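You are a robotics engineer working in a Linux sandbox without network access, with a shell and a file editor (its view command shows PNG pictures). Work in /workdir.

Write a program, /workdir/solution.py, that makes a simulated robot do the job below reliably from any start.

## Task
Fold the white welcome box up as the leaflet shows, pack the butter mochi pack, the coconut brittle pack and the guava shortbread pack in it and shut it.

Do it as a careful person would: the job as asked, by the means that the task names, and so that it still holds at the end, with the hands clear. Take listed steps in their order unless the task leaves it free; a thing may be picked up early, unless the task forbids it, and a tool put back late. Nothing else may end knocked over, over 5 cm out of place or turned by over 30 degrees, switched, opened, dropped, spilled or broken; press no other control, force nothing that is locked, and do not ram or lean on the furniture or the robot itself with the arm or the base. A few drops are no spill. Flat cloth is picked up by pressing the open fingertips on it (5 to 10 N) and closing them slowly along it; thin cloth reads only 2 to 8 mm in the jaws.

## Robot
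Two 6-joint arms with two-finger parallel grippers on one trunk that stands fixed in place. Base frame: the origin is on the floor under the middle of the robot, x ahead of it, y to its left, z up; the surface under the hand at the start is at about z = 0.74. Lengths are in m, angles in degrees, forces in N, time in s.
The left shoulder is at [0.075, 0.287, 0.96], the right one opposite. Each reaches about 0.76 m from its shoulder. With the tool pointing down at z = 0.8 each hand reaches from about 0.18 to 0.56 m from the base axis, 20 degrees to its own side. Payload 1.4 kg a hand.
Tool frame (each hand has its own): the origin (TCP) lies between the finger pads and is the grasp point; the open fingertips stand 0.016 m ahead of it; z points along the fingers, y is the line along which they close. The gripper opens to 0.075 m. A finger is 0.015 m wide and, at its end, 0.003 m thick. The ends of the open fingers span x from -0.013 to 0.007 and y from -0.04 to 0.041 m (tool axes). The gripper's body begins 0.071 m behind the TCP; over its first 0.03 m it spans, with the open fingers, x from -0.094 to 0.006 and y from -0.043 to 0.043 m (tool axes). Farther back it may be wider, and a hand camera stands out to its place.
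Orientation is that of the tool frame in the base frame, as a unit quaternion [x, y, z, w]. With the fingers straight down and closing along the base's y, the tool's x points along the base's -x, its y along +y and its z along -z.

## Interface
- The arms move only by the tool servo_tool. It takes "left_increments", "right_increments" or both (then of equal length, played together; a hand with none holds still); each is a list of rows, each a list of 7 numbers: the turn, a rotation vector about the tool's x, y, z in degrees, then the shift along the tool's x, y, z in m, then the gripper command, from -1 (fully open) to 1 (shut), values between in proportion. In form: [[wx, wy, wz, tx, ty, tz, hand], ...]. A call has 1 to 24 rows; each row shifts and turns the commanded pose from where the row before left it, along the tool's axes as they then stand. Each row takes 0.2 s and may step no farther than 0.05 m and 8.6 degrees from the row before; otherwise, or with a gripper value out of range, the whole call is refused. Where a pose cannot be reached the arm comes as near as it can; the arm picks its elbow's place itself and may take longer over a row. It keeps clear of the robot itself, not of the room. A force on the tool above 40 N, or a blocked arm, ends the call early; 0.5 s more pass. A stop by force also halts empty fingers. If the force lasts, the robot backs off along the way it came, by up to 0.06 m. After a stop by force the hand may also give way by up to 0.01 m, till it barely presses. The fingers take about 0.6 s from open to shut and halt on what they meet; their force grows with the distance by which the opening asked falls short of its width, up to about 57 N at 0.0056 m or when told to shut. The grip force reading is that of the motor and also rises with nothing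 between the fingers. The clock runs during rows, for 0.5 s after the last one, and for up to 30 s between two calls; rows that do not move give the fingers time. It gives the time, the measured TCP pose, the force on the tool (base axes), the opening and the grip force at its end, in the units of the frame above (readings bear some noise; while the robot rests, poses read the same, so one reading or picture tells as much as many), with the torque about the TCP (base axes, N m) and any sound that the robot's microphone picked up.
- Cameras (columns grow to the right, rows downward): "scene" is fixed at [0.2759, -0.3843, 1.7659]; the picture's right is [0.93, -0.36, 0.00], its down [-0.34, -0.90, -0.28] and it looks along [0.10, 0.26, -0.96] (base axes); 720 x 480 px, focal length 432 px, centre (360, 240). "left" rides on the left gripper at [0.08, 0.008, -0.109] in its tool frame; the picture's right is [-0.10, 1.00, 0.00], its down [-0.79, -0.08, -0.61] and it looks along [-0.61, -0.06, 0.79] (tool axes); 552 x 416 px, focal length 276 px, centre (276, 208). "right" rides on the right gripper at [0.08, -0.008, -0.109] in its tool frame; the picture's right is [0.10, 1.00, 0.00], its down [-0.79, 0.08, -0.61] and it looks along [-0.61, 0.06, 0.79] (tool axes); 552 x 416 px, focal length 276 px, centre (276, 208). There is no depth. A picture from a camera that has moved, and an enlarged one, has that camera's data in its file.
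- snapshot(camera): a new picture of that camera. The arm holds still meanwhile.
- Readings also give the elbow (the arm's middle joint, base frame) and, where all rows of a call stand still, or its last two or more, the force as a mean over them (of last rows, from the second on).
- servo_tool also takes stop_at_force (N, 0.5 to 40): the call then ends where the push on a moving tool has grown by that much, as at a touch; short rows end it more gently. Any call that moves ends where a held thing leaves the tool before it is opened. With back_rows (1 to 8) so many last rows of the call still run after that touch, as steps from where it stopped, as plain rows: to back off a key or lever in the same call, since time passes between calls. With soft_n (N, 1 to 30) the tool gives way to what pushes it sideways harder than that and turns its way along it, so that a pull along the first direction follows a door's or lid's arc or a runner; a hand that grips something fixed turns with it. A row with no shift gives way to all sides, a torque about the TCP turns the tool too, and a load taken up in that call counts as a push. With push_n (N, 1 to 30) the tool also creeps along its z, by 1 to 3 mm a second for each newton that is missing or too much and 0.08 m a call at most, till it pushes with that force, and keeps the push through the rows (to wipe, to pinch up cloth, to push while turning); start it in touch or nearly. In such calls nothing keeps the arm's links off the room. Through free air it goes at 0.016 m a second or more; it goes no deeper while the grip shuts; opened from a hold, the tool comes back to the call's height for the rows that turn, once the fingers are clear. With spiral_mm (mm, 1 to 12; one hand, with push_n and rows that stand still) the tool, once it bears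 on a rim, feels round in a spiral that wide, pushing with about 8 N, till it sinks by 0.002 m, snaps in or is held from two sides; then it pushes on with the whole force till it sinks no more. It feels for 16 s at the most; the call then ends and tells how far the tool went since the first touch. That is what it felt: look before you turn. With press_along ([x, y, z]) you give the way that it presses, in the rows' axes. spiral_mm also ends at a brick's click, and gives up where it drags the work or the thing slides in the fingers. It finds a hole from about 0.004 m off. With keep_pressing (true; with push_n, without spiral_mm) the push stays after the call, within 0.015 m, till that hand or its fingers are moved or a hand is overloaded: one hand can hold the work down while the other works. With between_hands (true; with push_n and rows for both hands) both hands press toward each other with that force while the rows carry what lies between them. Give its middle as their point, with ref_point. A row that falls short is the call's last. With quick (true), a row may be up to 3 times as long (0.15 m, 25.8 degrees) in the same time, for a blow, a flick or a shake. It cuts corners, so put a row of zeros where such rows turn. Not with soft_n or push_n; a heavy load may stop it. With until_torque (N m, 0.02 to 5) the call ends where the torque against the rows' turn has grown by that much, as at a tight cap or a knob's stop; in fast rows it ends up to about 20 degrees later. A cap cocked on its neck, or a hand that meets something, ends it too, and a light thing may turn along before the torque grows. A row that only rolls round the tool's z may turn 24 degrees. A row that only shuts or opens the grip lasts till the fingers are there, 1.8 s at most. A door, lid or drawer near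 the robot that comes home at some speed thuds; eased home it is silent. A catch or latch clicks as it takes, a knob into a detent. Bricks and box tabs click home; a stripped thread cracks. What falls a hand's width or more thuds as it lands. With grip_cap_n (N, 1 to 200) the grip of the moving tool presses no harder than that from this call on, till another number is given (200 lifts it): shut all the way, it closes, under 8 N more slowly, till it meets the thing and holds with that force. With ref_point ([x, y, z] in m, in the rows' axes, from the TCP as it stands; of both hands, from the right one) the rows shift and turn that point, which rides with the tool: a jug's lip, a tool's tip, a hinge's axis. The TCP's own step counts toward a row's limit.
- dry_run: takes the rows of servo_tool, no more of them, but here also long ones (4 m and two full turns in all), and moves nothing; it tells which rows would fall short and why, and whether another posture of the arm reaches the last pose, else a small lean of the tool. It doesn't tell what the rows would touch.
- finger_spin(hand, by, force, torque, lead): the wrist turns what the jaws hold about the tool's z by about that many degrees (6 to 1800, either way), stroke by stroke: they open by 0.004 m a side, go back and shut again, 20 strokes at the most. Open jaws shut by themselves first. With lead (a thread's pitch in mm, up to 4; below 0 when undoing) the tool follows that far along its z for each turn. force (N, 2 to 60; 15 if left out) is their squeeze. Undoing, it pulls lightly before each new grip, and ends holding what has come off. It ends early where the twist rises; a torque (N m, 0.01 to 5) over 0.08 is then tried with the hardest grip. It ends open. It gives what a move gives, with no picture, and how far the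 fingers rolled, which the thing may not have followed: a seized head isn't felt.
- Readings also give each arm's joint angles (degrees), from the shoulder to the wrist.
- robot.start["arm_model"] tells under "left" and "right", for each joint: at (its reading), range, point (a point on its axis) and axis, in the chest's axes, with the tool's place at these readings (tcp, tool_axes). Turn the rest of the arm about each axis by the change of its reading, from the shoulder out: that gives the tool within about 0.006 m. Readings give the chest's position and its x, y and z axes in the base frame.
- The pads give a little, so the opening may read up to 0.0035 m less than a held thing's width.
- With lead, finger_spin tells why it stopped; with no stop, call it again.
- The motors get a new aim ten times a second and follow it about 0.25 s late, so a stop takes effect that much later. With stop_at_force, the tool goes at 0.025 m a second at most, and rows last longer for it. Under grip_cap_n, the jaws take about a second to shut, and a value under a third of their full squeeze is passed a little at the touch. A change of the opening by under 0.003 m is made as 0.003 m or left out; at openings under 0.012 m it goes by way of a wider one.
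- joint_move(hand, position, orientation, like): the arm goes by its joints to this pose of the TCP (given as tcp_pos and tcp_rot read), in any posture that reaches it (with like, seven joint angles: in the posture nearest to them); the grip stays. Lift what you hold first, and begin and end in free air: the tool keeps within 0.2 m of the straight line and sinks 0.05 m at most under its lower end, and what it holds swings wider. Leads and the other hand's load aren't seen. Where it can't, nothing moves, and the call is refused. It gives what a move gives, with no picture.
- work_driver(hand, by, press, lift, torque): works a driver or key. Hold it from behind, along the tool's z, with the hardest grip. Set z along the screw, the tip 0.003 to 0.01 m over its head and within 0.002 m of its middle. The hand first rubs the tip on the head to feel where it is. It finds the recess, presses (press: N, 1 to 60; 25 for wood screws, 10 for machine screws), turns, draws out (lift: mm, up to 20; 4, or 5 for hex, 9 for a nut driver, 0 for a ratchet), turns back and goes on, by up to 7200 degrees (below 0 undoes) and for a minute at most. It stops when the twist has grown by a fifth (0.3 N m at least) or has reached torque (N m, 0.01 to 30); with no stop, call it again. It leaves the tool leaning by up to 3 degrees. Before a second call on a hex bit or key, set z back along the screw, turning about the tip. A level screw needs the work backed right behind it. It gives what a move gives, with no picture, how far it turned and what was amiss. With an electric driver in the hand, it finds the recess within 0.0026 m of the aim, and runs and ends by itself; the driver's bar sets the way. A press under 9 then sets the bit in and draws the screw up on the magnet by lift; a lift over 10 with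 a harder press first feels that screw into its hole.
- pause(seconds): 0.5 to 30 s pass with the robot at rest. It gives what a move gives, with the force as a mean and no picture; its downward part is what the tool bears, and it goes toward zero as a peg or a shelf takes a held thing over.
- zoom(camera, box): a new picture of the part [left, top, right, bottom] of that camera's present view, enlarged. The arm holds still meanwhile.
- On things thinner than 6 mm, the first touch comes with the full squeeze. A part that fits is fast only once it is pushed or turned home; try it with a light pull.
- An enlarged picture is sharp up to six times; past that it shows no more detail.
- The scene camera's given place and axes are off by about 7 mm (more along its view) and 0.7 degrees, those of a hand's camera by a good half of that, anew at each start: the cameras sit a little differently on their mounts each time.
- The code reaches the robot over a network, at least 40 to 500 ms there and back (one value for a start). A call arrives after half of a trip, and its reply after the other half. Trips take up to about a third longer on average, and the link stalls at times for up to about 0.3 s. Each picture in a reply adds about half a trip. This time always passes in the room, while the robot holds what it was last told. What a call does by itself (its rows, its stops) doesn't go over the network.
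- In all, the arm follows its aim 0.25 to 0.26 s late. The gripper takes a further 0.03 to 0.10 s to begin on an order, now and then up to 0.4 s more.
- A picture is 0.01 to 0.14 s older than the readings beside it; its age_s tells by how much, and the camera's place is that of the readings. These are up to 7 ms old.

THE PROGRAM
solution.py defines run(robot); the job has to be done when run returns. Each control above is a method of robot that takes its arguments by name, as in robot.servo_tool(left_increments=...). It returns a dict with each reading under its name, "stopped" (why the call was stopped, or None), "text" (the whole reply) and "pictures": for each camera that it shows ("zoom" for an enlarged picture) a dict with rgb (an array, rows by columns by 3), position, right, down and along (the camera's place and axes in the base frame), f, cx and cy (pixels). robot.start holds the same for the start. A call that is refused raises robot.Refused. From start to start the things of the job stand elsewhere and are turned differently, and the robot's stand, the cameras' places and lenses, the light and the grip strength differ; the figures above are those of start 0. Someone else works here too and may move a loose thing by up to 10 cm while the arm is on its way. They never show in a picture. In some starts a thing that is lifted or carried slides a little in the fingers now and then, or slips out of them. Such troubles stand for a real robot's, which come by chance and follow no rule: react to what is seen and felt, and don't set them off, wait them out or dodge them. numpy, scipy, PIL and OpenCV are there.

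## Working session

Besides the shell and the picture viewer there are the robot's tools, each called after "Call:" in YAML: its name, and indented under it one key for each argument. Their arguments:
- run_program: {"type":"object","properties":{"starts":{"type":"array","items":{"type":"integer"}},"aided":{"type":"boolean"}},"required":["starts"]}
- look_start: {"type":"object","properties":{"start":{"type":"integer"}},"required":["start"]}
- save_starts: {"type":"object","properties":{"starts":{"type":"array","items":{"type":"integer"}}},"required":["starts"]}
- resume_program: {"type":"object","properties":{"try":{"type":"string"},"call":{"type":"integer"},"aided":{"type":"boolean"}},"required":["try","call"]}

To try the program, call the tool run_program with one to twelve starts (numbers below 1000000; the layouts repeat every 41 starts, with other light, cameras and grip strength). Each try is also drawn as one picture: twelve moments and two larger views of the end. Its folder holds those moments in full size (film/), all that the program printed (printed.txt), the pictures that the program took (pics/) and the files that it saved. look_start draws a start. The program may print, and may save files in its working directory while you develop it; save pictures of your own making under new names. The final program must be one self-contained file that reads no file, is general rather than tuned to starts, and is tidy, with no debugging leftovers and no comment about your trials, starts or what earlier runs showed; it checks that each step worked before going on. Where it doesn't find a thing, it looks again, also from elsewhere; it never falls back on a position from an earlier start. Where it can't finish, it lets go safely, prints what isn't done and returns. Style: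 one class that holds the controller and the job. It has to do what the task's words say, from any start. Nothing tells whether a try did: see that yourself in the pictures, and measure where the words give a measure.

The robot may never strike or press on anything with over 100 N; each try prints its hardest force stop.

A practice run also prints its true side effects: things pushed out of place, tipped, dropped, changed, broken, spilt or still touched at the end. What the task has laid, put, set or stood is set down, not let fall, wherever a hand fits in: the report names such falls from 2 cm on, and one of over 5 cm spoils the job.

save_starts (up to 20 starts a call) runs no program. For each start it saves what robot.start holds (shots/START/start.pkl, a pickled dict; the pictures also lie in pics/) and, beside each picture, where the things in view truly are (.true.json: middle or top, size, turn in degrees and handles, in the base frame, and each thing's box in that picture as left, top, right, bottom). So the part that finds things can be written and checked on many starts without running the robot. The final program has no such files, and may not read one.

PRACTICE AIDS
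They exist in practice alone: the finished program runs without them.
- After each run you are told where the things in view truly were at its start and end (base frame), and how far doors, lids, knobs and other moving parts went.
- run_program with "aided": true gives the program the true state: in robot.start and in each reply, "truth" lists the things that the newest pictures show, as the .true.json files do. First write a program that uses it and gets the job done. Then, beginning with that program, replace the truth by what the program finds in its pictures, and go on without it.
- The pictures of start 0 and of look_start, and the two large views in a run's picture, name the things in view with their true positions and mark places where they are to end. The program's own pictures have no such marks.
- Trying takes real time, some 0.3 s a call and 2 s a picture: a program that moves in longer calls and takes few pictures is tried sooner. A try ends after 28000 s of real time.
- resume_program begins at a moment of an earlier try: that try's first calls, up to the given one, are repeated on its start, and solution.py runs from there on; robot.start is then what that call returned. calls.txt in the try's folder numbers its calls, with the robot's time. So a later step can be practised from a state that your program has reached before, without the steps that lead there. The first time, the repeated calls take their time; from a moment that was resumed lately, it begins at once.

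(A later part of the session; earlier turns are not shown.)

```bash
cd /workdir; ls; ls dev; wc -l dev/*.py solution.py
```

```text
ckpt
dev
pics
runs
shots
solution.py
start0
__pycache__
arms.py
arms_v1.py
arms_v2.py
arms_v3.py
arms_v4.py
arms_v5.py
arms_v6.py
arms_v7.py
arms_v8.py
box.py
box_v1.py
box_v2.py
box_v3.py
box_v4.py
box_v5.py
box_v6.py
box_v7.py
box_v8.py
build.py
dbg.py
errs.pkl
exp_flat.py
exp_slip.py
exp_views.py
exp_wing.py
eyes.py
fake.py
final.py
final_v1.py
fit.py
geo.py
job.py
job_v1.py
job_v2.py
kin.py
lib.py
mont.py
mosaic.npy
off.py
outline.py
reach.py
rect.py
roll.sh
runner.py
sheet.py
sights.pkl
stub_main.py
t_cal.py
t_cal2.py
t_cal3.py
t_cal4.py
t_col.py
t_conv.py
t_cover.py
t_design.py
t_desk.py
t_dry.py
t_ear.py
t_ear2.py
t_ease.py
t_edge.py
t_elbow.py
t_first.py
t_fit.py
t_flat.py
t_flat2.py
t_kin.py
t_lid.py
t_lint.py
t_look.py
t_loose.py
t_merit.py
t_ms.py
t_near.py
t_outline.py
t_pack.py
t_packx.py
t_pk.py
t_raise.py
t_route.py
t_search.py
t_shelf.py
t_sweep.py
t_tips.py
t_wing35.py
top.py
vis.py
wingsum.sh
    513 dev/arms.py
    383 dev/arms_v1.py
    430 dev/arms_v2.py
    450 dev/arms_v3.py
    472 dev/arms_v4.py
    474 dev/arms_v5.py
    477 dev/arms_v6.py
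    483 dev/arms_v7.py
    506 dev/arms_v8.py
    784 dev/box.py
    348 dev/box_v1.py
    643 dev/box_v2.py
    661 dev/box_v3.py
    760 dev/box_v4.py
    768 dev/box_v5.py
    776 dev/box_v6.py
    778 dev/box_v7.py
    783 dev/box_v8.py
     13 dev/build.py
     26 dev/dbg.py
     53 dev/exp_flat.py
     48 dev/exp_slip.py
     25 dev/exp_views.py
     25 dev/exp_wing.py
    391 dev/eyes.py
     51 dev/fake.py
   1648 dev/final.py
   1648 dev/final_v1.py
    172 dev/fit.py
     21 dev/geo.py
    784 dev/job.py
    642 dev/job_v1.py
    784 dev/job_v2.py
     32 dev/kin.py
    171 dev/lib.py
     10 dev/mont.py
      6 dev/off.py
     20 dev/outline.py
     28 dev/reach.py
     14 dev/rect.py
    102 dev/runner.py
      9 dev/sheet.py
      6 dev/stub_main.py
     23 dev/t_cal.py
     20 dev/t_cal2.py
     27 dev/t_cal3.py
     22 dev/t_cal4.py
     14 dev/t_col.py
     21 dev/t_conv.py
     30 dev/t_cover.py
     47 dev/t_design.py
     13 dev/t_desk.py
     14 dev/t_dry.py
      9 dev/t_ear.py
      7 dev/t_ear2.py
     17 dev/t_ease.py
      7 dev/t_edge.py
     16 dev/t_elbow.py
     21 dev/t_first.py
     15 dev/t_fit.py
     22 dev/t_flat.py
     10 dev/t_flat2.py
     24 dev/t_kin.py
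     14 dev/t_lid.py
     27 dev/t_lint.py
      8 dev/t_look.py
     19 dev/t_loose.py
      7 dev/t_merit.py
     14 dev/t_ms.py
     19 dev/t_near.py
     31 dev/t_outline.py
     14 dev/t_pack.py
     15 dev/t_packx.py
     13 dev/t_pk.py
     11 dev/t_raise.py
      9 dev/t_route.py
      9 dev/t_search.py
     10 dev/t_shelf.py
     15 dev/t_sweep.py
     24 dev/t_tips.py
     17 dev/t_wing35.py
     13 dev/top.py
     51 dev/vis.py
   1648 solution.py
  19585 total
```

```bash
cd /workdir/dev; cat box.py
```

```text
from arms import *


def finger_points():
    """Points on the two shut fingers, in the tool's axes, from the middle of their tips."""
    back = np.arange(0, 0.07, 0.002)
    return np.array([(x, side * (0.003 + 0.21 * b), -b) for b in back
                     for x in (0.007, -0.008 - 0.7 * b) for side in (-1, 1)])


def gripper_points(opening):
    """Points on the gripper and its camera (mm), in the tool's axes, from the middle of the fingertips."""
    fingers = [(x, side * (opening / 2 + 3 + 0.21 * b), -b) for b in range(0, 90, 3)
               for x in np.linspace(7, -10 - 0.9 * b, 5) for side in (-1, 1)]
    return np.array(fingers + [(x, y, -112) for x in range(40, 101, 5) for y in (-22, 22)])


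def pack_pose(place, grip, up=0.0):
    """The tool's pose for a pack at this place; the grip is its pitch, its lean and its shift along the pack."""
    pitch, lean, shift = grip
    axes = turn(UP, place[2])
    rot = axes @ spin([lean, 0, 0]) @ spin([0, pitch, 0]) @ frame(-UP, np.array([1.0, 0, 0]))
    height = max(7, 3 + 30 * abs(sin(lean))) + 7 * abs(sin(pitch)) + up
    return (np.r_[place[:2], height] + axes @ [shift, 0, 0]) * MM + UP * TABLE - rot[:, 2] * TIP, rot


def vantages(name):
    """Two spots from which a crease's angle shows well: over it, and well inside it."""
    _, (_, y), (across, along), _ = CREASES[name]
    if across:
        return [(across * x, min(y + 85, 250), 90) for x in (95, -38)]
    return [(0, y - along * inside, 0) for inside in (15, 130)]


class Box(Arms):
    def pinch(self, name, over, dwell, bias):
        """Pins a panel's parent with one finger and works the panel up with the other.

        A low panel is taken by its free edge and rocked up; one that stands is folded over and held there.
        On a flat one both fingers must touch down, one on the card and one on the desk: the bias tilts the hand."""
        hand = "right"
        _, point, outward, depth = CREASES[name]
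        angle = self.angle(name)
        flat, low = angle < 9, angle < 45
        near = self.along(*outward)[0] < -0.7
        inset = 14 if flat else min(66 - depth * max(cos(angle - 8), 0), depth + 8)
        opening = depth + 23 if flat else 75
        level = bias - np.degrees(CARD / opening) if flat else 0
        steepest = 32 if near else 38 if flat else 44

        def pose(lean, width, pitch, side, up=0.0):
            inward = -self.along(*outward)
            axis = np.cross(UP, inward)
            rot = turn(axis, lean) @ turn(inward, pitch) @ frame(-UP, side * axis)
            middle = self.at(*point, CARD + up) + (inward * inset - turn(axis, lean) @ inward * width / 2) * MM
            return middle - rot @ [0.007 if side * pitch < 0 else -0.008 if pitch else 0, 0, TIP], rot

        def ease(grip):
            ends = pose(level, opening, *grip, 15), pose(steepest, depth, *grip)
            return min(self.room(hand, ends), 4) - abs(grip[0]) / 20 + 0.01 * self.room(hand, ends[:1])

        pitches = (0, 8, -8) if flat else (0, 12, -12, 24, -24)
        grip = max(((pitch, side) for pitch in pitches for side in (1, -1)), key=ease)
        self.approach(hand, lambda: pose(level, opening, *grip, 4), opening)
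        self.touch(hand)
        load, pivot = 25, self.at(*point, CARD) - self.along(*outward) * inset * MM
        borne = self.bearing(hand, *pose(level, opening, *grip), -self.force(hand)[2] * UP, pivot)
        up = (self.command[hand][0] - borne[0])[2] / MM
        self.note(name, grip, "ease %.1f up %.1f" % (ease(grip), up))

        def pressed(lean, width, shove=0.0, short=0.0):
            """The tool leant about its pinned finger, with the jaws told to close this much past the width."""
            push = -load * UP - shove * self.along(*outward)
            return (*self.bearing(hand, *pose(lean, width, *grip, up), push, pivot), width - short)

        def press(*step, gain=0.15, **options):
            nonlocal up
            self.move(hand, [pressed(*step)], **options)
            up = np.clip(up - gain * (load - self.force(hand)[2]), -8, 12)
            self.trace(name, step[0])

        for count in (4, 1):
            press(level, opening, gain=0.3, count=count, grip_cap_n=200)
        if low:
            lean = level
            for _ in range(10):
                before = self.width(hand)
                press(lean, before - 2, 0, 8, count=2, grip_cap_n=14)
                if before - self.width(hand) < 1:
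                    if before < depth + inset + 1.5 or not flat:
                        break
                    lean += 0.8
            pinned, leans = self.width(hand) - depth * cos(angle), np.linspace(0, steepest - level, 9)[1:]
            rises = np.minimum(depth * sin(angle) + pinned * sin(leans), depth)
            widths = pinned * cos(leans) + np.sqrt(depth ** 2 - rises ** 2) - leans / 9
            shorts = np.minimum(8, widths - pinned * sin(over) / sin(over - leans))
            self.move(hand, [pressed(level + lean, width, 5, short) for lean, width, short in zip(leans, widths, shorts)],
                      sweep=4.5)
            lean = steepest
        else:
            for bend in np.linspace(30, over, 8):
                x, z = 0.75 * depth * cos(bend) + inset, 0.75 * depth * sin(bend) - CARD
                x = max(x, 9)
                lean = np.clip(np.degrees(np.arctan2(z, x)), 0, steepest)
                press(lean, x / cos(lean), np.interp(bend, (50, 110, 150, 175), (0, 9, 9, 5)), count=2, grip_cap_n=30)
        self.wait(4 if low else dwell)
        self.trace(name, 99)
        load = 16
        self.move(hand, [pressed(lean, width, 2) for width in np.linspace(self.width(hand), 75, 11)[1:]], grip_cap_n=200)
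        self.lift(hand, 20)
        self.measure(hand, vantages(name), {name: (max(int(angle) - 12, -2), int(0.66 * over) + 8, 2)})
        print()

    def crease(self, name, x, over, dwell, rest):
        """With the box at this x, folds a panel up from the desk and bends it over, so that it stays standing."""
        for bias in (-0.8, -1.8, 0.2, -2.8) * 5:
            self.station(x, 12 if self.angle(name) < 9 else 25)
            self.pinch(name, over, dwell, bias)
            if self.angle(name) > rest:
                return
            rest -= self.angle(name) > rest - 5
        raise RuntimeError("the %s would not fold up" % name)

    def station(self, x, within=10):
        """Brings the box to this x in its row, square to the robot as soon as it has a wall to be moved by."""
        centre = np.array([x, self.row])
        if self.angle("right side") > 55:
            self.carry(centre, 180, within)
        else:
            self.slide(centre, max(within, 18))

    def slide(self, centre, within):
        """Slides the flat blank over the table with two fingertips pressed on its base."""
        hand = "right"
        for _ in range(3):
            if np.linalg.norm(centre - self.shape[:2] * MM) < within * MM:
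                return
            self.approach(hand, lambda: (self.at(25, 0, 8) + UP * TIP, frame(-UP, self.along(1, 0))), 75)
            self.touch(hand)
            p, rot = self.pose(hand)
            way = np.r_[centre - self.shape[:2] * MM, 0]
            length = np.linalg.norm(way) / MM
            twist = np.clip(wrap(180 - self.shape[2]), -0.3 * length, 0.3 * length)
            self.move(hand, [self.bearing(hand, p, rot, -20 * UP)])
            self.move(hand, [self.bearing(hand, p + way * s, turn(UP, twist * s) @ rot, 12 * unit(way) - 20 * UP)
                             for s in np.linspace(0, 1.1, 7)], count=2)
            self.trace("right side", 0)
            self.shape[:3] += *(self.pose(hand)[0] - p)[:2] / MM, twist / 2
            self.lift(hand, 80)
            self.look(hand)

    def carry(self, centre, yaw, within):
        """Moves the box over the table by the side wall that faces the robot."""
        hand = "right"

        def poses(side):
            way, twist = np.r_[centre - self.shape[:2] * MM, 0], wrap(yaw - self.shape[2])
            p, middle = self.at(88.5, 0, 18) + UP * TIP, self.at(0, 0)
            return [(middle + way * s + turn(UP, twist * s) @ (p - middle),
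                     turn(UP, twist * s) @ frame(-UP, self.along(0, side))) for s in np.linspace(0, 1, 6)]

        for _ in range(3):
            if np.linalg.norm(centre / MM - self.shape[:2]) < within and abs(wrap(yaw - self.shape[2])) < within / 2:
                return
            side = max((1, -1), key=lambda side: self.room(hand, poses(side)))
            self.approach(hand, lambda: (poses(side)[0][0] + self.along(1, 0) * 6 * MM, poses(side)[0][1]), 40)
            self.move(hand, [(*poses(side)[0], 0)], count=6, grip_cap_n=25)
            if self.width(hand) > 1:
                self.move(hand, poses(side), step=0.012, sweep=4)
                self.follow(hand, poses(side)[-1:], tries=3, sink=0)
                self.shape[:3] = *centre / MM, yaw
            self.jaws(hand, 30, count=2, grip_cap_n=200)
            self.lift(hand, 50)
            self.measure(hand, vantages("right side")[1:], {"right side": (50, 104, 2)})

    def apart(self, hand, poses, least):
        """An orientation, leaning away from the other hand, with which all of poses(orientation) are in reach."""
        side = 1 if hand == "right" else -1
        away = unit((poses(np.eye(3))[0][0] - self.shoulder(hand)) * [1, 1, 0])
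        best = -np.inf, None
        for more in range(0, 56, 4):
            rot = frame(self.along(0, side) * -np.tan(np.radians(least)) + away * np.tan(np.radians(more)) - UP,
                        self.along(1, 0))
            way = poses(rot)
            spare = self.room(hand, [(way[0][0] + UP * 45 * MM, way[0][1])] + way)
            if spare > best[0]:
                best = spare + 1, rot
            if spare > 8:
                break
        return best[1]

    def hold(self, hand, x, y):
        """Pins the base to the table with the shut fingers."""
        def pose(rot):
            return self.at(x, y, CARD + 5) - rot[:, 2] * TIP, rot

        rot = self.apart(hand, lambda rot: [pose(rot)], 18)
        self.approach(hand, lambda: pose(rot), 0)
        self.touch(hand)
        self.bear_down(hand)
        self.trace("right side", 0, hand)

    def withdraw(self, hand):
        """Takes a hand up and out of the other one's way."""
        if self.pose(hand)[0][2] < 0.86:
            self.lift(hand, 70)
        p = self.at(40, 230 if hand == "right" else -320, 200)
        self.hover(hand, p, frame(-UP, self.along(1, 0)), self.opening[hand])

    def bend_over(self, name, over):
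        """Pushes a standing side over and down with the shut right fingers, so that it springs back to square."""
        hand, first, depth = "right", min(self.angle(name) - 8, 80), CREASES[name][3]

        def pose(angle, rot, clear=0.0):
            hinge, out, _, normal = self.panel(name, angle)
            radius, points = depth - np.interp(angle, (70, 135), (18, 12)), finger_points() @ rot.T
            points = points[points @ out < (depth + 1 - radius) * MM + max(0, np.min(points @ out))]
            tip = hinge + (self.along(0, 1) * 50 + out * radius - normal * (CARD / 2 + clear)) * MM
            return tip - normal * np.max(points @ normal) - rot[:, 2] * TIP, rot

        angles = np.linspace(first, 135, 6)[1:]
        rot = self.apart(hand, lambda rot: [pose(first, rot, 7)] + [pose(a, rot) for a in angles], 10)
        self.approach(hand, lambda: pose(first, rot, 7), 0)
        self.follow(hand, [pose(a, rot) for a in angles])
        lead = 0.0
        for angle, push in np.linspace((135, 6), (over, 22), 8)[1:]:
            _, out, _, normal = self.panel(name, angle)
            p, lateral = pose(angle, rot)[0], min(push + 2, 18)
            self.move(hand, [self.bearing(hand, p + out * lead, rot, normal * [lateral, lateral, push])], count=2)
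            lead = np.clip(lead + 0.5 * (p - self.pose(hand)[0]) @ out, -8 * MM, 8 * MM)
            self.trace(name, angle)
            self.note("%.0f" % (lead / MM))
        self.wait(4)
        self.move(hand, [pose(a, rot, 4) for a in (135, 110, 92)], count=2)
        self.lift(hand)
        front, back = (ear for ear in CREASES if CREASES[ear][0] == name)
        self.measure(hand, vantages(name), {name: (64, 108, 2), back: (-60, 10, 4)})
        self.shape = self.bent({front: self.angle(back)})
        print()

    def fold_ear(self, name, hand, dwell):
        """Sweeps an ear in and far past square with the shut fingers, while the other hand holds the base.

        The fingers push low and rise as they go, or the ear's corner would dig into the card below."""
        wall, (side, end), _, length = CREASES[name]
        sign = np.sign(side)

        def pose(angle, clear=0.0):
            height = np.interp(angle, (-5, 70, 150), (9, 25, 11))
            radius = np.interp(angle, (30, 90), (length - 10, 38))
            hinge = self.at(sign * (88 + 45 * cos(self.angle(wall)) * (1 if clear else 0.4)), end, height)
            fold = turn(UP, sign * np.sign(end) * angle)
            out, normal = fold @ self.along(0, end), fold @ self.along(-sign, 0)
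            rot = turn(self.along(1, 0), -12 * np.sign(end)) @ frame(-UP, self.along(1, 0))
            if sign > 0:
                rot = rot @ turn(UP, -np.sign(end) * np.interp(angle, (30, 150), (-45, 0)))
            else:
                rot = turn(self.along(0, 1), np.interp(angle, (70, 125), (0, 25))) @ rot
            tip = hinge + out * radius * MM
            for _ in range(3):
                rot = self.eased(hand, tip, rot, 7)
                points = finger_points() @ rot.T
                points = points[points[:, 2] < (48 - height if clear else 42 - height) * MM]
                tip = (hinge + out * (radius * MM - np.mean(points @ out))
                       - normal * ((CARD / 2 + clear) * MM + np.max(points @ normal)))
            return tip - rot[:, 2] * TIP, rot

        first = min(self.angle(name) - 5, 80)
        angles = np.r_[np.arange(first + 20, 152, 24), 160, 160]
        self.approach(hand, lambda: pose(first, 9), 0)
        self.note("pitch", *["%.0f" % np.degrees(np.arcsin(pose(a)[1][:, 2] @ self.along(-1, 0))) for a in angles[:5]])
        if self.follow(hand, [pose(a) for a in angles], most=12):
            self.wait(dwell)
            self.move(hand, [pose(a, 4) for a in (120, 85)])
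        self.lift(hand, 50)
        self.measure(hand, [(np.clip(side, -20, 65), 1.7 * end, 0)], {name: (-60, 112, 2)})
        print()

    def front_pose(self, u, z, lean, width, pitch):
        """The left tool with its inner fingertip u inside the front crease and z over the table."""
        rot = turn(self.along(0, 1), pitch) @ turn(self.along(1, 0), lean) @ frame(-UP, self.along(1, 0))
        inner = np.sign(rot[:, 1] @ self.along(0, 1)) * rot[:, 1]
        return self.at(0, u - 91.5, z) - inner * width / 2 * MM - rot[:, 2] * TIP, rot, width

    def front_way(self, rows):
        """The left tool's poses for rows of front_pose, pitched outward as far as the arm needs to reach them."""
< truncated lines 287-509 >
..., self.floor(name))
            if cost >= best[0] or self.room(hand, [first, pack_pose(start, grip, 32)]) < 4:
                continue
            free = self.clearance(name, first, opening)
            for (rank, goal), around in itertools.product(enumerate(goals if free > -2 else []), (0, 180)):
                twist = (goal[2] - start[2] + 90) % 180 - 90
                end = np.r_[goal[:2], start[2] + twist - around * np.sign(twist)]
                last = pack_pose(end, grip, CARD)
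                total = cost + 0.8 * max(0, 6 - free) + abs(end - start)[2] / 180 + rank / 6
                if (total < best[0] and self.room(hand, [last]) > 4 and self.clearance(name, last, width + 2) > 1
                        and self.room(hand, [first, *self.pack_way(start, end, grip), last]) > 3):
                    best = total, (hand, grip, start, end, opening)
        return best[1]

    def plan(self, name, hands=HANDS):
        """A route for a pack: into the box, or else to the free strip before it, which both hands reach."""
        stages = []
        for y, x in itertools.product((-150, -136, -200), (0, -50, 50, -100)):
            stage = np.r_[self.at(x, y)[:2] / MM, self.shape[2]]
            rim = np.linspace(*pack_corners(name, stage)[[[0, 3], [1, 2]], :2], 9).reshape(-1, 2)
            gaps = [outside(pack_corners(other, self.places[other])[:4, :2], rim).min() for other in set(PACKS) - {name}]
            if min(gaps) > 14 and np.linalg.norm(self.places[name][:2] - stage[:2]) > 25:
                stages.append(stage)
        ways = [(hand, self.slot(name)[:1], (0, 10, -10, 20)) for hand in reversed(hands)]
        ways += [(hand, stages, (0, 12, -12, 24, -24, 34, 44), (0, 10, -10), (0, 22, -22)) for hand in hands]
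        return next(filter(None, (self.route(name, *way) for way in ways)), None)

    def floor(self, name):
        """How high over the desk a pack lies (mm)."""
        return CARD * (np.abs(self.footprint(name).mean(0)).max() < 80)

    def transfer(self, name, hand, grip, start, end, opening):
        """Takes a pack with a light grip and sets it down at the end of its route."""
        width = PACKS[name][0][0]
        self.travel(hand, *pack_pose(start, grip, 34 + 8 * self.floor(name)), opening)
        self.follow(hand, [pack_pose(start, grip, self.floor(name) + up) for up in (28, 22, 10, 0)])
        self.move(hand, [(*self.command[hand], 0)], count=8, grip_cap_n=5)
        self.note("held %.1f" % self.width(hand), self.reading[hand + "_grip_force"])
        if abs(self.width(hand) - width) < 6 and self.move(hand, self.pack_way(start, end, grip), step=0.015, sweep=5):
            ends = [end]
            if np.linalg.norm(end[:2] - self.shape[:2]) < 90:
                self.glance(hand)
                ends = [np.r_[place[:2], end[2] + (place[2] - end[2] + 90) % 180 - 90] for place in self.slot(name)]
            way = [(ends[0], up) for up in (66, 45, 28)] * (len(ends) - 1) + [(ends[0], 12), (ends[-1], 6)]
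            self.follow(hand, [pack_pose(place, grip, up) for place, up in way], tries=2)
            self.follow(hand, [pack_pose(ends[-1], grip, 2 * (len(ends) - 1) - 0.5)], tries=2)
            self.note("w %.1f F %.0f" % (self.width(hand), self.force(hand)[2]))
            self.places[name] = ends[-1]
        self.jaws(hand, min(75, max(self.width(hand), width) + 7), count=4)
        self.lift(hand, 70)

    def find(self, hand, name, rot):
        """Looks for a pack from over its last place, or from as near as the upright hand comes; else all around."""
        out = np.r_[self.places[name][:2] * MM, 0] - self.shoulder(hand)
        short = max(0, np.linalg.norm(out) - 0.47)
        spot = self.shoulder(hand) + out - unit(out) * short + UP * (0.865 + short / 2)
        self.hover(hand, spot, frame(-UP, -out if short > 0.05 else rot[:, 0]), 75)
        view = self.view(hand)
        if np.linalg.norm(self.places[name][:2] - self.shape[:2]) < 90:
            self.glance(hand)
        if name not in self.spot_packs(view):
            self.aside("right")
            self.survey([name])

    def pack(self):
        """Puts the packs in the box in their order; one that blocks the way goes first."""
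        self.station(0.43, 15)
        self.park("right")
        self.survey(PACKS)
        for _ in range(24):
            left = [name for name in PACKS if not self.stowed(name)]
            name, plan = next(((name, plan) for name in left for plan in [self.plan(name)] if plan), (None, None))
            if not plan:
                break
            hand, grip, start = plan[:3]
            self.note(name, hand, grip, start, plan[3])
            self.aside("left" if hand == "right" else "right")
            self.find(hand, name, pack_pose(start, grip)[1])
            plan = self.plan(name, [hand])
            if plan and np.linalg.norm(self.places[name][:2] - start[:2]) < 30:
                self.transfer(name, *plan)
                self.find(hand, name, self.command[hand][1])
                self.note(self.footprint(name).mean(0))
                print()
        if left:
            raise RuntimeError("the %s could not be packed" % " and the ".join(left))

    def aside(self, hand):
        """Parks a hand unless it is far from the box and the packs."""
        if self.pose(hand)[0][1] * (1 if hand == "left" else -1) < 0.36:
            self.park(hand)

    # ---------------------------------------------------------------- shutting

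    def fold_flap(self):
        self.row = np.clip(-0.08, self.shape[1] * MM + 0.05, self.shape[1] * MM + 0.12)
        self.aside("left")
        self.crease("lid flap", 0.41, 98, 5, 53)

    def fold_wings(self):
        self.crease("left lid wing", 0.41, 164, 3, 92)
        self.crease("right lid wing", max(0.445, self.inboard - 0.01), 164, 3, 92)

    def lid_point(self, wall, lid, x, s, out):
        """A point s from the lid's crease and so far out from its inner face, at these angles."""
        rot, shift = (part[PANELS.index("lid")] for part in layout(self.bent({"back wall": wall, "lid": lid})))
        return (rot @ [x, CREASES["lid"][1][1] + s, CARD / 2 + out] + shift) * MM

    def measure_lid(self):
        """Gives the sum of the back wall's and the lid's angles: 180 when the box is shut.

        A shut lid's rims lie on the tray's, so it is the packs that tell whether the box is open."""
        self.hover("right", self.at(40, -10, 290), frame(-UP, self.along(1, 0)), 75, 0.99)
        if len(self.spot_packs(self.look("right", "back wall"))) > 1 or self.angle("back wall") < 60:
            self.shape = self.bent({"back wall": min(self.angle("back wall"), 46), "lid": min(self.angle("lid"), 54)})
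            self.measure("right", [(50, 30, 0), (50, 190, 0)], {"back wall": (0, 72, 4), "lid": (0, 64, 2)}, 290)
        else:
            self.measure("right", [(20, 130, 0), (50, 165, 0)], {"lid": (24, 100, 1)}, 165, -35)
        return self.angle("back wall") + self.angle("lid")

    def steady(self):
        """Sets the shut left fingers against the front wall, so that the box cannot slide while the lid goes up."""
        rows = [(-18, 35, 40, 0), (-10, 25, 40, 0), (-3, 25, 40, 0)]
        self.approach("left", lambda: self.front_way(rows)[0], 0)
        self.follow("left", self.front_way(rows)[1:])

    def raise_lid(self):
        """Stands the back wall and the lid up by the near wing, which swivels in the fingers, till they stay raised."""
        hand = "right"

        def pose(wall, lean, tilt):
            swivel = turn(self.along(1, 0), lean * wall / 85 - wall) @ frame(-UP, self.along(0, 1))
            return self.lid_point(wall, 0, 79, 105, 28), turn(self.along(1, 0), wall) @ turn(self.along(0, 1), tilt) @ swivel

        grips = [(lean, -7) for lean in range(55, 20, -5)] + [(25, 0), (25, 5), (20, 5)]
        for _ in range(3):
            first, angles = self.angle("back wall"), np.linspace(self.angle("back wall"), 85, 7)
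            grip = next((grip for grip in grips if self.room(hand, [pose(a, *grip) for a in angles]) > 6), grips[-1])
            self.note("grip", grip)
            self.approach(hand, lambda: pose(first, *grip), 36, 0.87)
            self.jaws(hand, 0, count=5, grip_cap_n=14)
            if self.width(hand) > 1:
                self.follow(hand, [pose(a, *grip) for a in angles[1:]])
                self.wait(4)
                self.follow(hand, [pose(a, *grip) for a in (65, 45)])
            self.jaws(hand, 36, count=3, grip_cap_n=200)
            p, rot = self.command[hand]
            self.move(hand, [(p - rot[:, 2] * 50 * MM, rot)])
            if self.measure_lid() > 25:
                return
        raise RuntimeError("the lid would not stay raised")

    def lid_pose(self, wall, lid, clear=0.0):
        """The right tool with its shut fingers on the lid's outer face."""
        total = wall + lid
        lean = np.interp(total, (15, 50, 90, 160), (-43, -37, -25, -28))
        rot = turn(self.along(1, 0), lean) @ frame(-UP, self.along(1, 0))
        s = np.interp(total, (15, 45, 90, 150), (150, 140, 120, 95))
        hinge = self.lid_point(wall, lid, 0, 0, 0)
        out, normal = unit(self.lid_point(wall, lid, 0, 1, 0) - hinge), unit(self.lid_point(wall, lid, 0, 0, 1) - hinge)
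        rot = self.eased("right", hinge + out * s * MM + UP * 0.03, rot)
        near = finger_points() @ rot.T
        near = near[near @ out < (174 - s) * MM + max(0, np.min(near @ out))]
        tip = hinge + out * s * MM - normal * ((CARD / 2 + clear) * MM + np.max(near @ normal))
        return tip - rot[:, 2] * TIP, rot

    def swing_lid(self):
        """Goes under the raised lid with the right fingers and pushes it over, till it stands ajar over the box."""
        hand, wall, lid = "right", self.angle("back wall"), self.angle("lid")
        p, rot = self.lid_pose(wall, lid, 10)
        self.travel(hand, p + self.along(0, 1) * 42 * MM, rot, 0, max(0.91, self.lid_point(wall, lid, 0, 173, 0)[2] + 0.05))
        self.follow(hand, [(p, rot)])
        way = [self.lid_pose(*angles) for angles in np.linspace((wall, lid), (90, max(lid, 30)), 8)]
        way += [self.lid_pose(90, angle) for angle in (40, 50, 58, 66) if angle > lid]
        self.shape = self.bent({"back wall": 90, "lid": 66})
        return self.follow(hand, way, most=18)

    def tuck_way(self, rows):
        """The left tool's poses for rows of: the outer fingertip's y and z, the inner one's y, and the lid's slope."""
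        def pose(y, z, inner, slope, pitch):
            top = 51.2 + (91.5 - inner) * np.tan(np.radians(slope))
            lean, width = np.degrees(np.arctan2(top - z, inner - y)), np.hypot(top - z, inner - y)
            return self.front_pose(inner + 91.5, top + 7.5 * sin(pitch), lean, width, pitch)

        for pitch in range(0, 44, 4):
            way = [pose(*row, pitch) for row in rows]
            if self.room("left", way) > 7:
                break
        return way

    def tuck(self):
        """One left finger holds the lid down while the other tucks the flap in; the right fingers back the box up."""
        rows = [(-190, 122, -122, 24), (-119, 120, -51, 33), (-118, 104, -48, 26), (-112, 92, -45, 20),
                (-94, 83, -40, 19), (-84, 76, -34, 18.5), (-74, 72, -28, 18), (-67, 68, -22, 17),
                (-70, 62, -20, 13), (-77, 59, -22, 9), (-88, 60, -26, 4), (-100, 57, -31, 0)]
        p, rot = self.pose("left")
        self.move("left", [(p + UP * 2 * MM, rot), (p - rot[:, 2] * 60 * MM, rot)], count=2)
        self.travel("left", *self.tuck_way(rows)[0], 0.88)
        self.glance("left", "back wall")
        way = self.tuck_way(rows)
        self.follow("left", way[1:4])
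        self.state()
        p, rot = self.pose("right")
        self.move("right", [(p + UP * 25 * MM, rot), (p + UP * 25 * MM + self.along(0, 1) * 0.1, rot)])
        rot = self.eased("right", self.at(0, 100, 80), turn(self.along(1, 0), -35) @ frame(-UP, self.along(1, 0)))
        behind = (125, 60), (118, 38), (104, 38), (95, 38)
        self.follow("right", [(self.at(0, y, z) - rot[:, 2] * TIP, rot) for y, z in behind])
        self.state()
        if self.follow("left", way[4:8], tries=2, most=16) and self.follow("left", way[8:], most=20):
            self.wait(8)
        self.state()

    def press_lid(self):
        """Presses a lid that stands a little ajar right down."""
        def way(rot):
            return [(self.at(0, -60, z) - rot[:, 2] * TIP, rot) for z in (100, 85, 70, 60, 54, 50, 47)]

        rot = self.apart("left", way, 5)
        self.approach("left", lambda: way(rot)[0], 0, 0.87)
        self.follow("left", way(rot)[1:], most=16)
        self.wait(8)

    def shut(self):
        """Raises the lid, swings it over and tucks it in, till it stays shut with the hands clear."""
        total = 0
        self.station(0.43, 25)
        for _ in range(5):
            if total > 155:
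                self.press_lid()
            else:
                self.steady()
                if total <= 25:
                    self.raise_lid()
                if self.swing_lid():
                    self.tuck()
            self.lift("left", 70)
            self.park("left", 0.88)
            if total <= 155:
                self.shift("right", self.along(0, 1) * 35 * MM)
                self.lift("right", 80)
            self.park("right", 0.88)
            self.shape = self.bent({"back wall": 88, "lid": 92, "lid flap": 88})
            self.wait(10)
            total = self.measure_lid()
            self.state()
            if total > 175.5:
                self.park("right", 0.95)
                return
            self.shape = self.bent({"lid flap": 70})
        raise RuntimeError("the lid would not stay shut")

    # ---------------------------------------------------------------- the job

    def let_go(self):
        """Opens both hands a little where they are and takes them away."""
        for hand in HANDS:
            self.sent[hand], self.command[hand] = self.read(hand), self.pose(hand)
            self.jaws(hand, self.width(hand) + 10, count=4)
            self.lift(hand, 80)
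        for hand in HANDS:
            self.park(hand, 0.9)

    def work(self):
        stages = {"folding the box up": (self.get_bearings, self.fold_sides, self.square_sides, self.fold_ears,
                                         self.reach_under, self.roll_front),
                  "packing it": (self.pack,),
                  "shutting it": (self.fold_flap, self.fold_wings, self.shut)}
        for done, steps in enumerate(stages.values()):
            try:
                for step in steps:
                    step()
            except (RuntimeError, self.robot.Refused) as trouble:
                print("Not done: %s (%s)." % (", ".join(list(stages)[done:]), trouble))
                self.let_go()
                return
        print("The box is folded, packed and shut.")
```

```bash
cd /workdir/dev; sed -n 284,512p box.py
```

```text
    def front_way(self, rows):
        """The left tool's poses for rows of front_pose, pitched outward as far as the arm needs to reach them."""
        for pitch in range(0, 44, 4):
            way = [self.front_pose(*row, pitch) for row in rows]
            if self.room("left", way) > 7:
                break
        return way

    def wall_grip(self, y, out=0.0):
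        """The right tool's pose for gripping the side wall that faces the robot."""
        p = self.at(88.5 + out, y, 18) + UP * TIP
        return p, max((frame(-UP, self.along(0, side)) for side in (1, -1)), key=lambda rot: self.room("right", [(p, rot)]))

    def fold_sides(self):
        self.survey(PACKS)
        rows = [row for row in self.shape[1] - np.arange(0, 41, 10) if row == self.shape[1] or row > -250]
        self.row = max(rows, key=lambda row: min(6, *(self.gap([x, row, 180]) for x in (400, self.inboard / MM)))) * MM
        self.note("row", self.row)
        self.crease("right side", self.inboard, 135, 4, 62)
        self.crease("left side", 0.40, 135, 4, 62)

    def square_sides(self):
        """Bends both sides far over, while the left hand holds the base, so that they stand square."""
        self.station(np.interp(self.row, (-0.26, -0.19), (0.385, 0.415)))
        for name, x in (("right side", 0), ("left side", 42)):
            self.withdraw("right")
            if self.holder:
                self.lift("left")
            self.hold("left", x, -40)
            for over in (157, 162, 166):
                self.bend_over(name, over)
                if self.angle(name) > 89:
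                    break
            if self.angle(name) < 82:
                raise RuntimeError("the %s would not stand square" % name)

    def fold_ears(self):
        for end, pusher, dwell, rest in (("back", "right", 3, 83), ("front", "left", 0.5, 76)):
            if end == "front":
                self.withdraw("left")
                self.hold("right", 0, 40)
            for name in ("right %s ear" % end, "left %s ear" % end):
                for _ in range(4):
                    self.fold_ear(name, pusher, dwell)
                    if self.angle(name) > rest:
                        break
                else:
                    raise RuntimeError("the %s would not fold in" % name)
        self.withdraw("right")
        self.shape = self.bent({side: min(self.angle(side), 87) for side in ("right side", "left side")})

    def reach_under(self):
        """Tips the tray back by its near wall and slips the left fingers under the inner wall's free end."""
        rows = [(-116, 30, 53, 0), (-92, 29, 53, 0), (-70, 29, 53, 0), (-69, 46, 46, 0), (-58, 60, 38, 0), (-38, 72, 33, 0),
                (-20, 76, 30, 0), (-60, 62, 38, 0), (-110, 55, 40, 0)]
        self.station(np.interp(self.row, (-0.26, -0.19), (0.385, 0.415)), 35)
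        self.hover("left", *self.front_way(rows)[0])
        self.look("left")
        way = self.front_way(rows)
        self.approach("right", lambda: self.wall_grip(0, 2), 45)
        p, rot = self.wall_grip(0)
        self.move("right", [(p, rot, 0)], count=6, grip_cap_n=30)
        hinge, tilt = self.at(0, 91.5), turn(self.along(1, 0), -13)
        self.move("right", [(hinge + tilt @ (p - hinge) + UP * 3 * MM, tilt @ rot)], count=5)
        self.state()
        self.travel("left", *way[0])
        self.follow("left", way[1:3])
        self.move("right", [(p, rot)], count=5)
        self.follow("left", way[3:7])
        self.wait(4)
        self.move("left", way[7:])
        self.jaws("right", 40, count=2, grip_cap_n=200)
        self.lift("right")
        self.measure("left", [(0, -170, 0)], {"front wall": (0, 70, 2)})

    def roll(self, rows):
        """Takes the inner wall over the ears along these rows, clamps it to the front wall and draws it down."""
        hand = "left"
        rows = rows + [(21, 34, 17, 45), (18, 23, 10, 37), (16, 13, 4, 32), (15, 6, 2, 30), (15, 18, 2, 30)]
        self.withdraw(hand)
        self.hold("right", 0, 45)
        self.hover(hand, *self.front_way(rows)[0])
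        self.glance(hand, "front wall")
        *way, high = self.front_way(rows)
        self.approach(hand, lambda: way[0], way[0][2])
        self.follow(hand, way[1:-5])
        self.follow(hand, way[-5:], limit=0)
        self.jaws(hand, 4, count=7)
        self.trace("wall top", 0, hand)
        for _ in range(3):
            if "click" not in self.heard:
                self.draw_down(*high[:2])
        self.jaws(hand, 30, count=3, grip_cap_n=200)
        self.lift(hand)
        self.withdraw(hand)
        self.lift("right")
        self.shape = self.bent({"front wall": 90, "wall top": 85, "inner wall": 92, "right side": 90, "left side": 90,
                                "right front ear": 90, "left front ear": 90})

    def draw_down(self, p, rot):
        """Bears down on the clamped walls and eases the grip till the fingers slip and drag the inner one along."""
        hand = "left"
        self.jaws(hand, 16, count=3, grip_cap_n=200)
        self.move(hand, [(p, rot, 16), (p, rot, 0)], count=4)
        self.trace("wall top", 101, hand)
        for cap in [22] * 8 + [18] * 3 + [15, 15, 12, 12, 9, 9, 6, 6]:
            self.shift(hand, -UP * 2.5 * MM * (self.force(hand)[2] < 21), grip_cap_n=cap)
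            self.trace("wall top", cap, hand)
            if "click" in self.heard or self.pose(hand)[0][2] < p[2] - 11 * MM:
                break
        self.move(hand, [(self.pose(hand)[0] - UP * 2 * MM, rot)])

    def seat(self):
        """Presses the wall top down, so that the tabs go right home."""
        hand = "right"
        rot = turn(self.along(1, 0), -7) @ frame(-UP, self.along(0, 1))
        self.approach(hand, lambda: (self.at(0, -84.5, 57) - rot[:, 2] * TIP, rot), 0)
        self.touch(hand)
        p = self.pose(hand)[0]
        for load in (14, 22):
            self.move(hand, [self.bearing(hand, p, rot, -load * UP)], count=2)
            self.trace("wall top", load)
        self.lift(hand)

    def roll_front(self):
        """Stands the front wall up and rolls the inner wall over till its tabs click; again if it springs back."""
        angle, self.heard = self.angle("front wall"), ""
        rows = [(-104 * cos(angle) - 14, 100 * sin(angle) - 10, 42, 0), (-58, 60, 38, 0), (-41, 72, 31, 20),
                (-21, 79, 28, 50), (-1, 80, 28, 58), (17, 76, 28, 58), (30, 66, 28, 58), (30, 54, 26, 56), (24, 44, 23, 52)]
        for _ in range(4):
            if self.angle("wall top") > 30:
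                rows = [(-12, 76, 30, 75), (10, 76, 30, 75), (35, 72, 30, 70), (46, 64, 30, 58), (38, 52, 26, 50),
                        (27, 42, 21, 46)]
            self.roll(rows)
            self.seat()
            if "click" in self.heard:
                self.shape = self.bent({"wall top": 93, "inner wall": 86})
                return
            self.shape = self.bent({"front wall": 50, "wall top": 54, "inner wall": 57})
        raise RuntimeError("the front wall's tabs did not click home")

    # ---------------------------------------------------------------- packing

    def spot_packs(self, view):
        """Notes the places of the packs that a view shows plainly, and gives their names."""
        found = {name: find_pack(view, name) for name in PACKS}
        seen = {name: place for name, (place, share) in found.items() if share > 0.75}
        self.places.update(seen)
        return set(seen)

    def survey(self, names):
        """Looks for these packs with the left hand from several sides, and last with the scene camera."""
        missing = set(names)
        for x, y, z, roll in ((0.27, 290, 1.0, 0), (0.39, 350, 0.94, 0), (0.33, 220, 1.0, 0), (0.44, 40, 0.94, 0),
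                              (0.47, 270, 0.94, 0), (0.28, 90, 1.0, 0), (0.44, 330, 0.94, 60), (0.44, 170, 0.94, -60)):
            spot = np.array([x, (self.shape[1] + y) * MM, z])
            self.hover("left", spot, frame(-UP, turn(UP, roll) @ [-1, 0, 0]), 75)
            missing -= self.spot_packs(self.view("left"))
            if not missing:
                break
        self.park("left")
        if missing:
            missing -= self.spot_packs(self.overview(np.array([0.45, 0.0, TABLE]), (300, 380)))
        if missing:
            raise RuntimeError("the %s is not to be seen" % " and the ".join(missing))

    def gap(self, goal):
        """How near (mm) the flat blank comes to the packs on its way to this place and turn."""
        way = np.linspace(self.shape[:3], goal, 8)
        rims = np.vstack([RIM_PLACE @ turn(UP, yaw)[:2, :2].T + (x, y) for x, y, yaw in way])
        return min(outside(pack_corners(*entry)[:4, :2], rims).min() for entry in self.places.items())

    def footprint(self, name):
        """The corners of a pack in the box's frame (mm)."""
        return (pack_corners(name, self.places[name])[:4, :2] - self.shape[:2]) @ self.axes()[:2, :2]

    def stowed(self, name):
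        """Whether a pack lies square in the box, clear of where the lid's wings and flap will go."""
        x, y = self.footprint(name).T
        return np.abs(x).max() < 75 and -82 < y.min() and y.max() < 90 and np.ptp(y) < PACKS[name][0][0] + 20

    def slot(self, name):
        """The places where a pack is lowered into the box, behind those that lie there, and to which it nudges them up."""
        others = [other for other in PACKS if other != name and self.stowed(other)]
        behind = max([-75] + [self.footprint(other)[:, 1].max() for other in others])
        front = max(-66, -71 + sum(PACKS[other][0][0] + 6.5 for other in others))
        half = PACKS[name][0][0] / 2
        ys = min(behind + 18 + half, 80 - half), max(front, behind - 4) + half
        return [np.r_[self.at(5, min(y, ys[0]))[:2] / MM, self.shape[2]] for y in ys]

    def clearance(self, name, pose, opening):
        """How far (mm) the gripper stays from the box and from the packs other than this one."""
        points = (pose[0] + pose[1][:, 2] * TIP) / MM + gripper_points(opening) @ pose[1].T
        gaps = []
        for panel, rot, shift in zip(PANELS, *layout(self.shape)):
            local = (points - shift) @ rot
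            gaps.append(np.maximum(outside(outline(panel), local[:, :2]), np.abs(local[:, 2] - CARD / 2) - CARD / 2).min())
        for other in set(PACKS) - {name}:
            corners = pack_corners(other, self.places[other])
            gaps.append(np.maximum(outside(corners[:4, :2], points[:, :2]), points[:, 2] - corners[4, 2]).min())
        return min(gaps)

    def pack_way(self, start, goal, grip):
        """The tool's poses that carry a pack from place to place: low over the desk, higher over the box's walls."""
        places = np.linspace(start, goal, 3 + int(max(np.linalg.norm((goal - start)[:2]) / 25, abs(goal - start)[2] / 20)))
        near = np.array([outside(pack_corners(next(iter(PACKS)), place)[:4, :2], self.walls()).min() < 35
                         or np.linalg.norm(place[:2] - self.shape[:2]) < 100 for place in places])
        return [pack_pose(place, grip, 75 if high else 32) for place, high in zip(places, near)]

    def walls(self):
        """Points (mm) along the tray's walls."""
        return np.array([self.at(*point)[:2] / MM for s in range(-90, 91, 10)
                         for point in ((s, -92), (s, 90), (88, s), (-88, s))])

    def route(self, name, hand, goals, pitches, leans=(0,), skews=(0,)):
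        """The plainest way for this hand to take a pack to one of the goals: hand, grip, start, end and opening.

        Jaws that come down askew turn the pack as they shut."""
        width, best = PACKS[name][0][0], (np.inf, None)
        choices = [(np.abs(choice) @ [0.1, 0.3, 0.12, 0.14], *choice)
                   for choice in itertools.product(pitches, leans, (0, -21, 21), skews)]
        for (cost, *grip, skew), flip in itertools.product(sorted(choices), (0, 180)):
            start, opening = self.places[name] + [0, 0, flip], width + 18 + abs(skew) / 2
            start += grip[2] * (turn(UP, start[2]) - turn(UP, start[2] + skew))[:, 0] + [0, 0, skew]
            first = pack_pose(start, grip, self.floor(name))
            if cost >= best[0] or self.room(hand, [first, pack_pose(start, grip, 32)]) < 4:
                continue
            free = self.clearance(name, first, opening)
```

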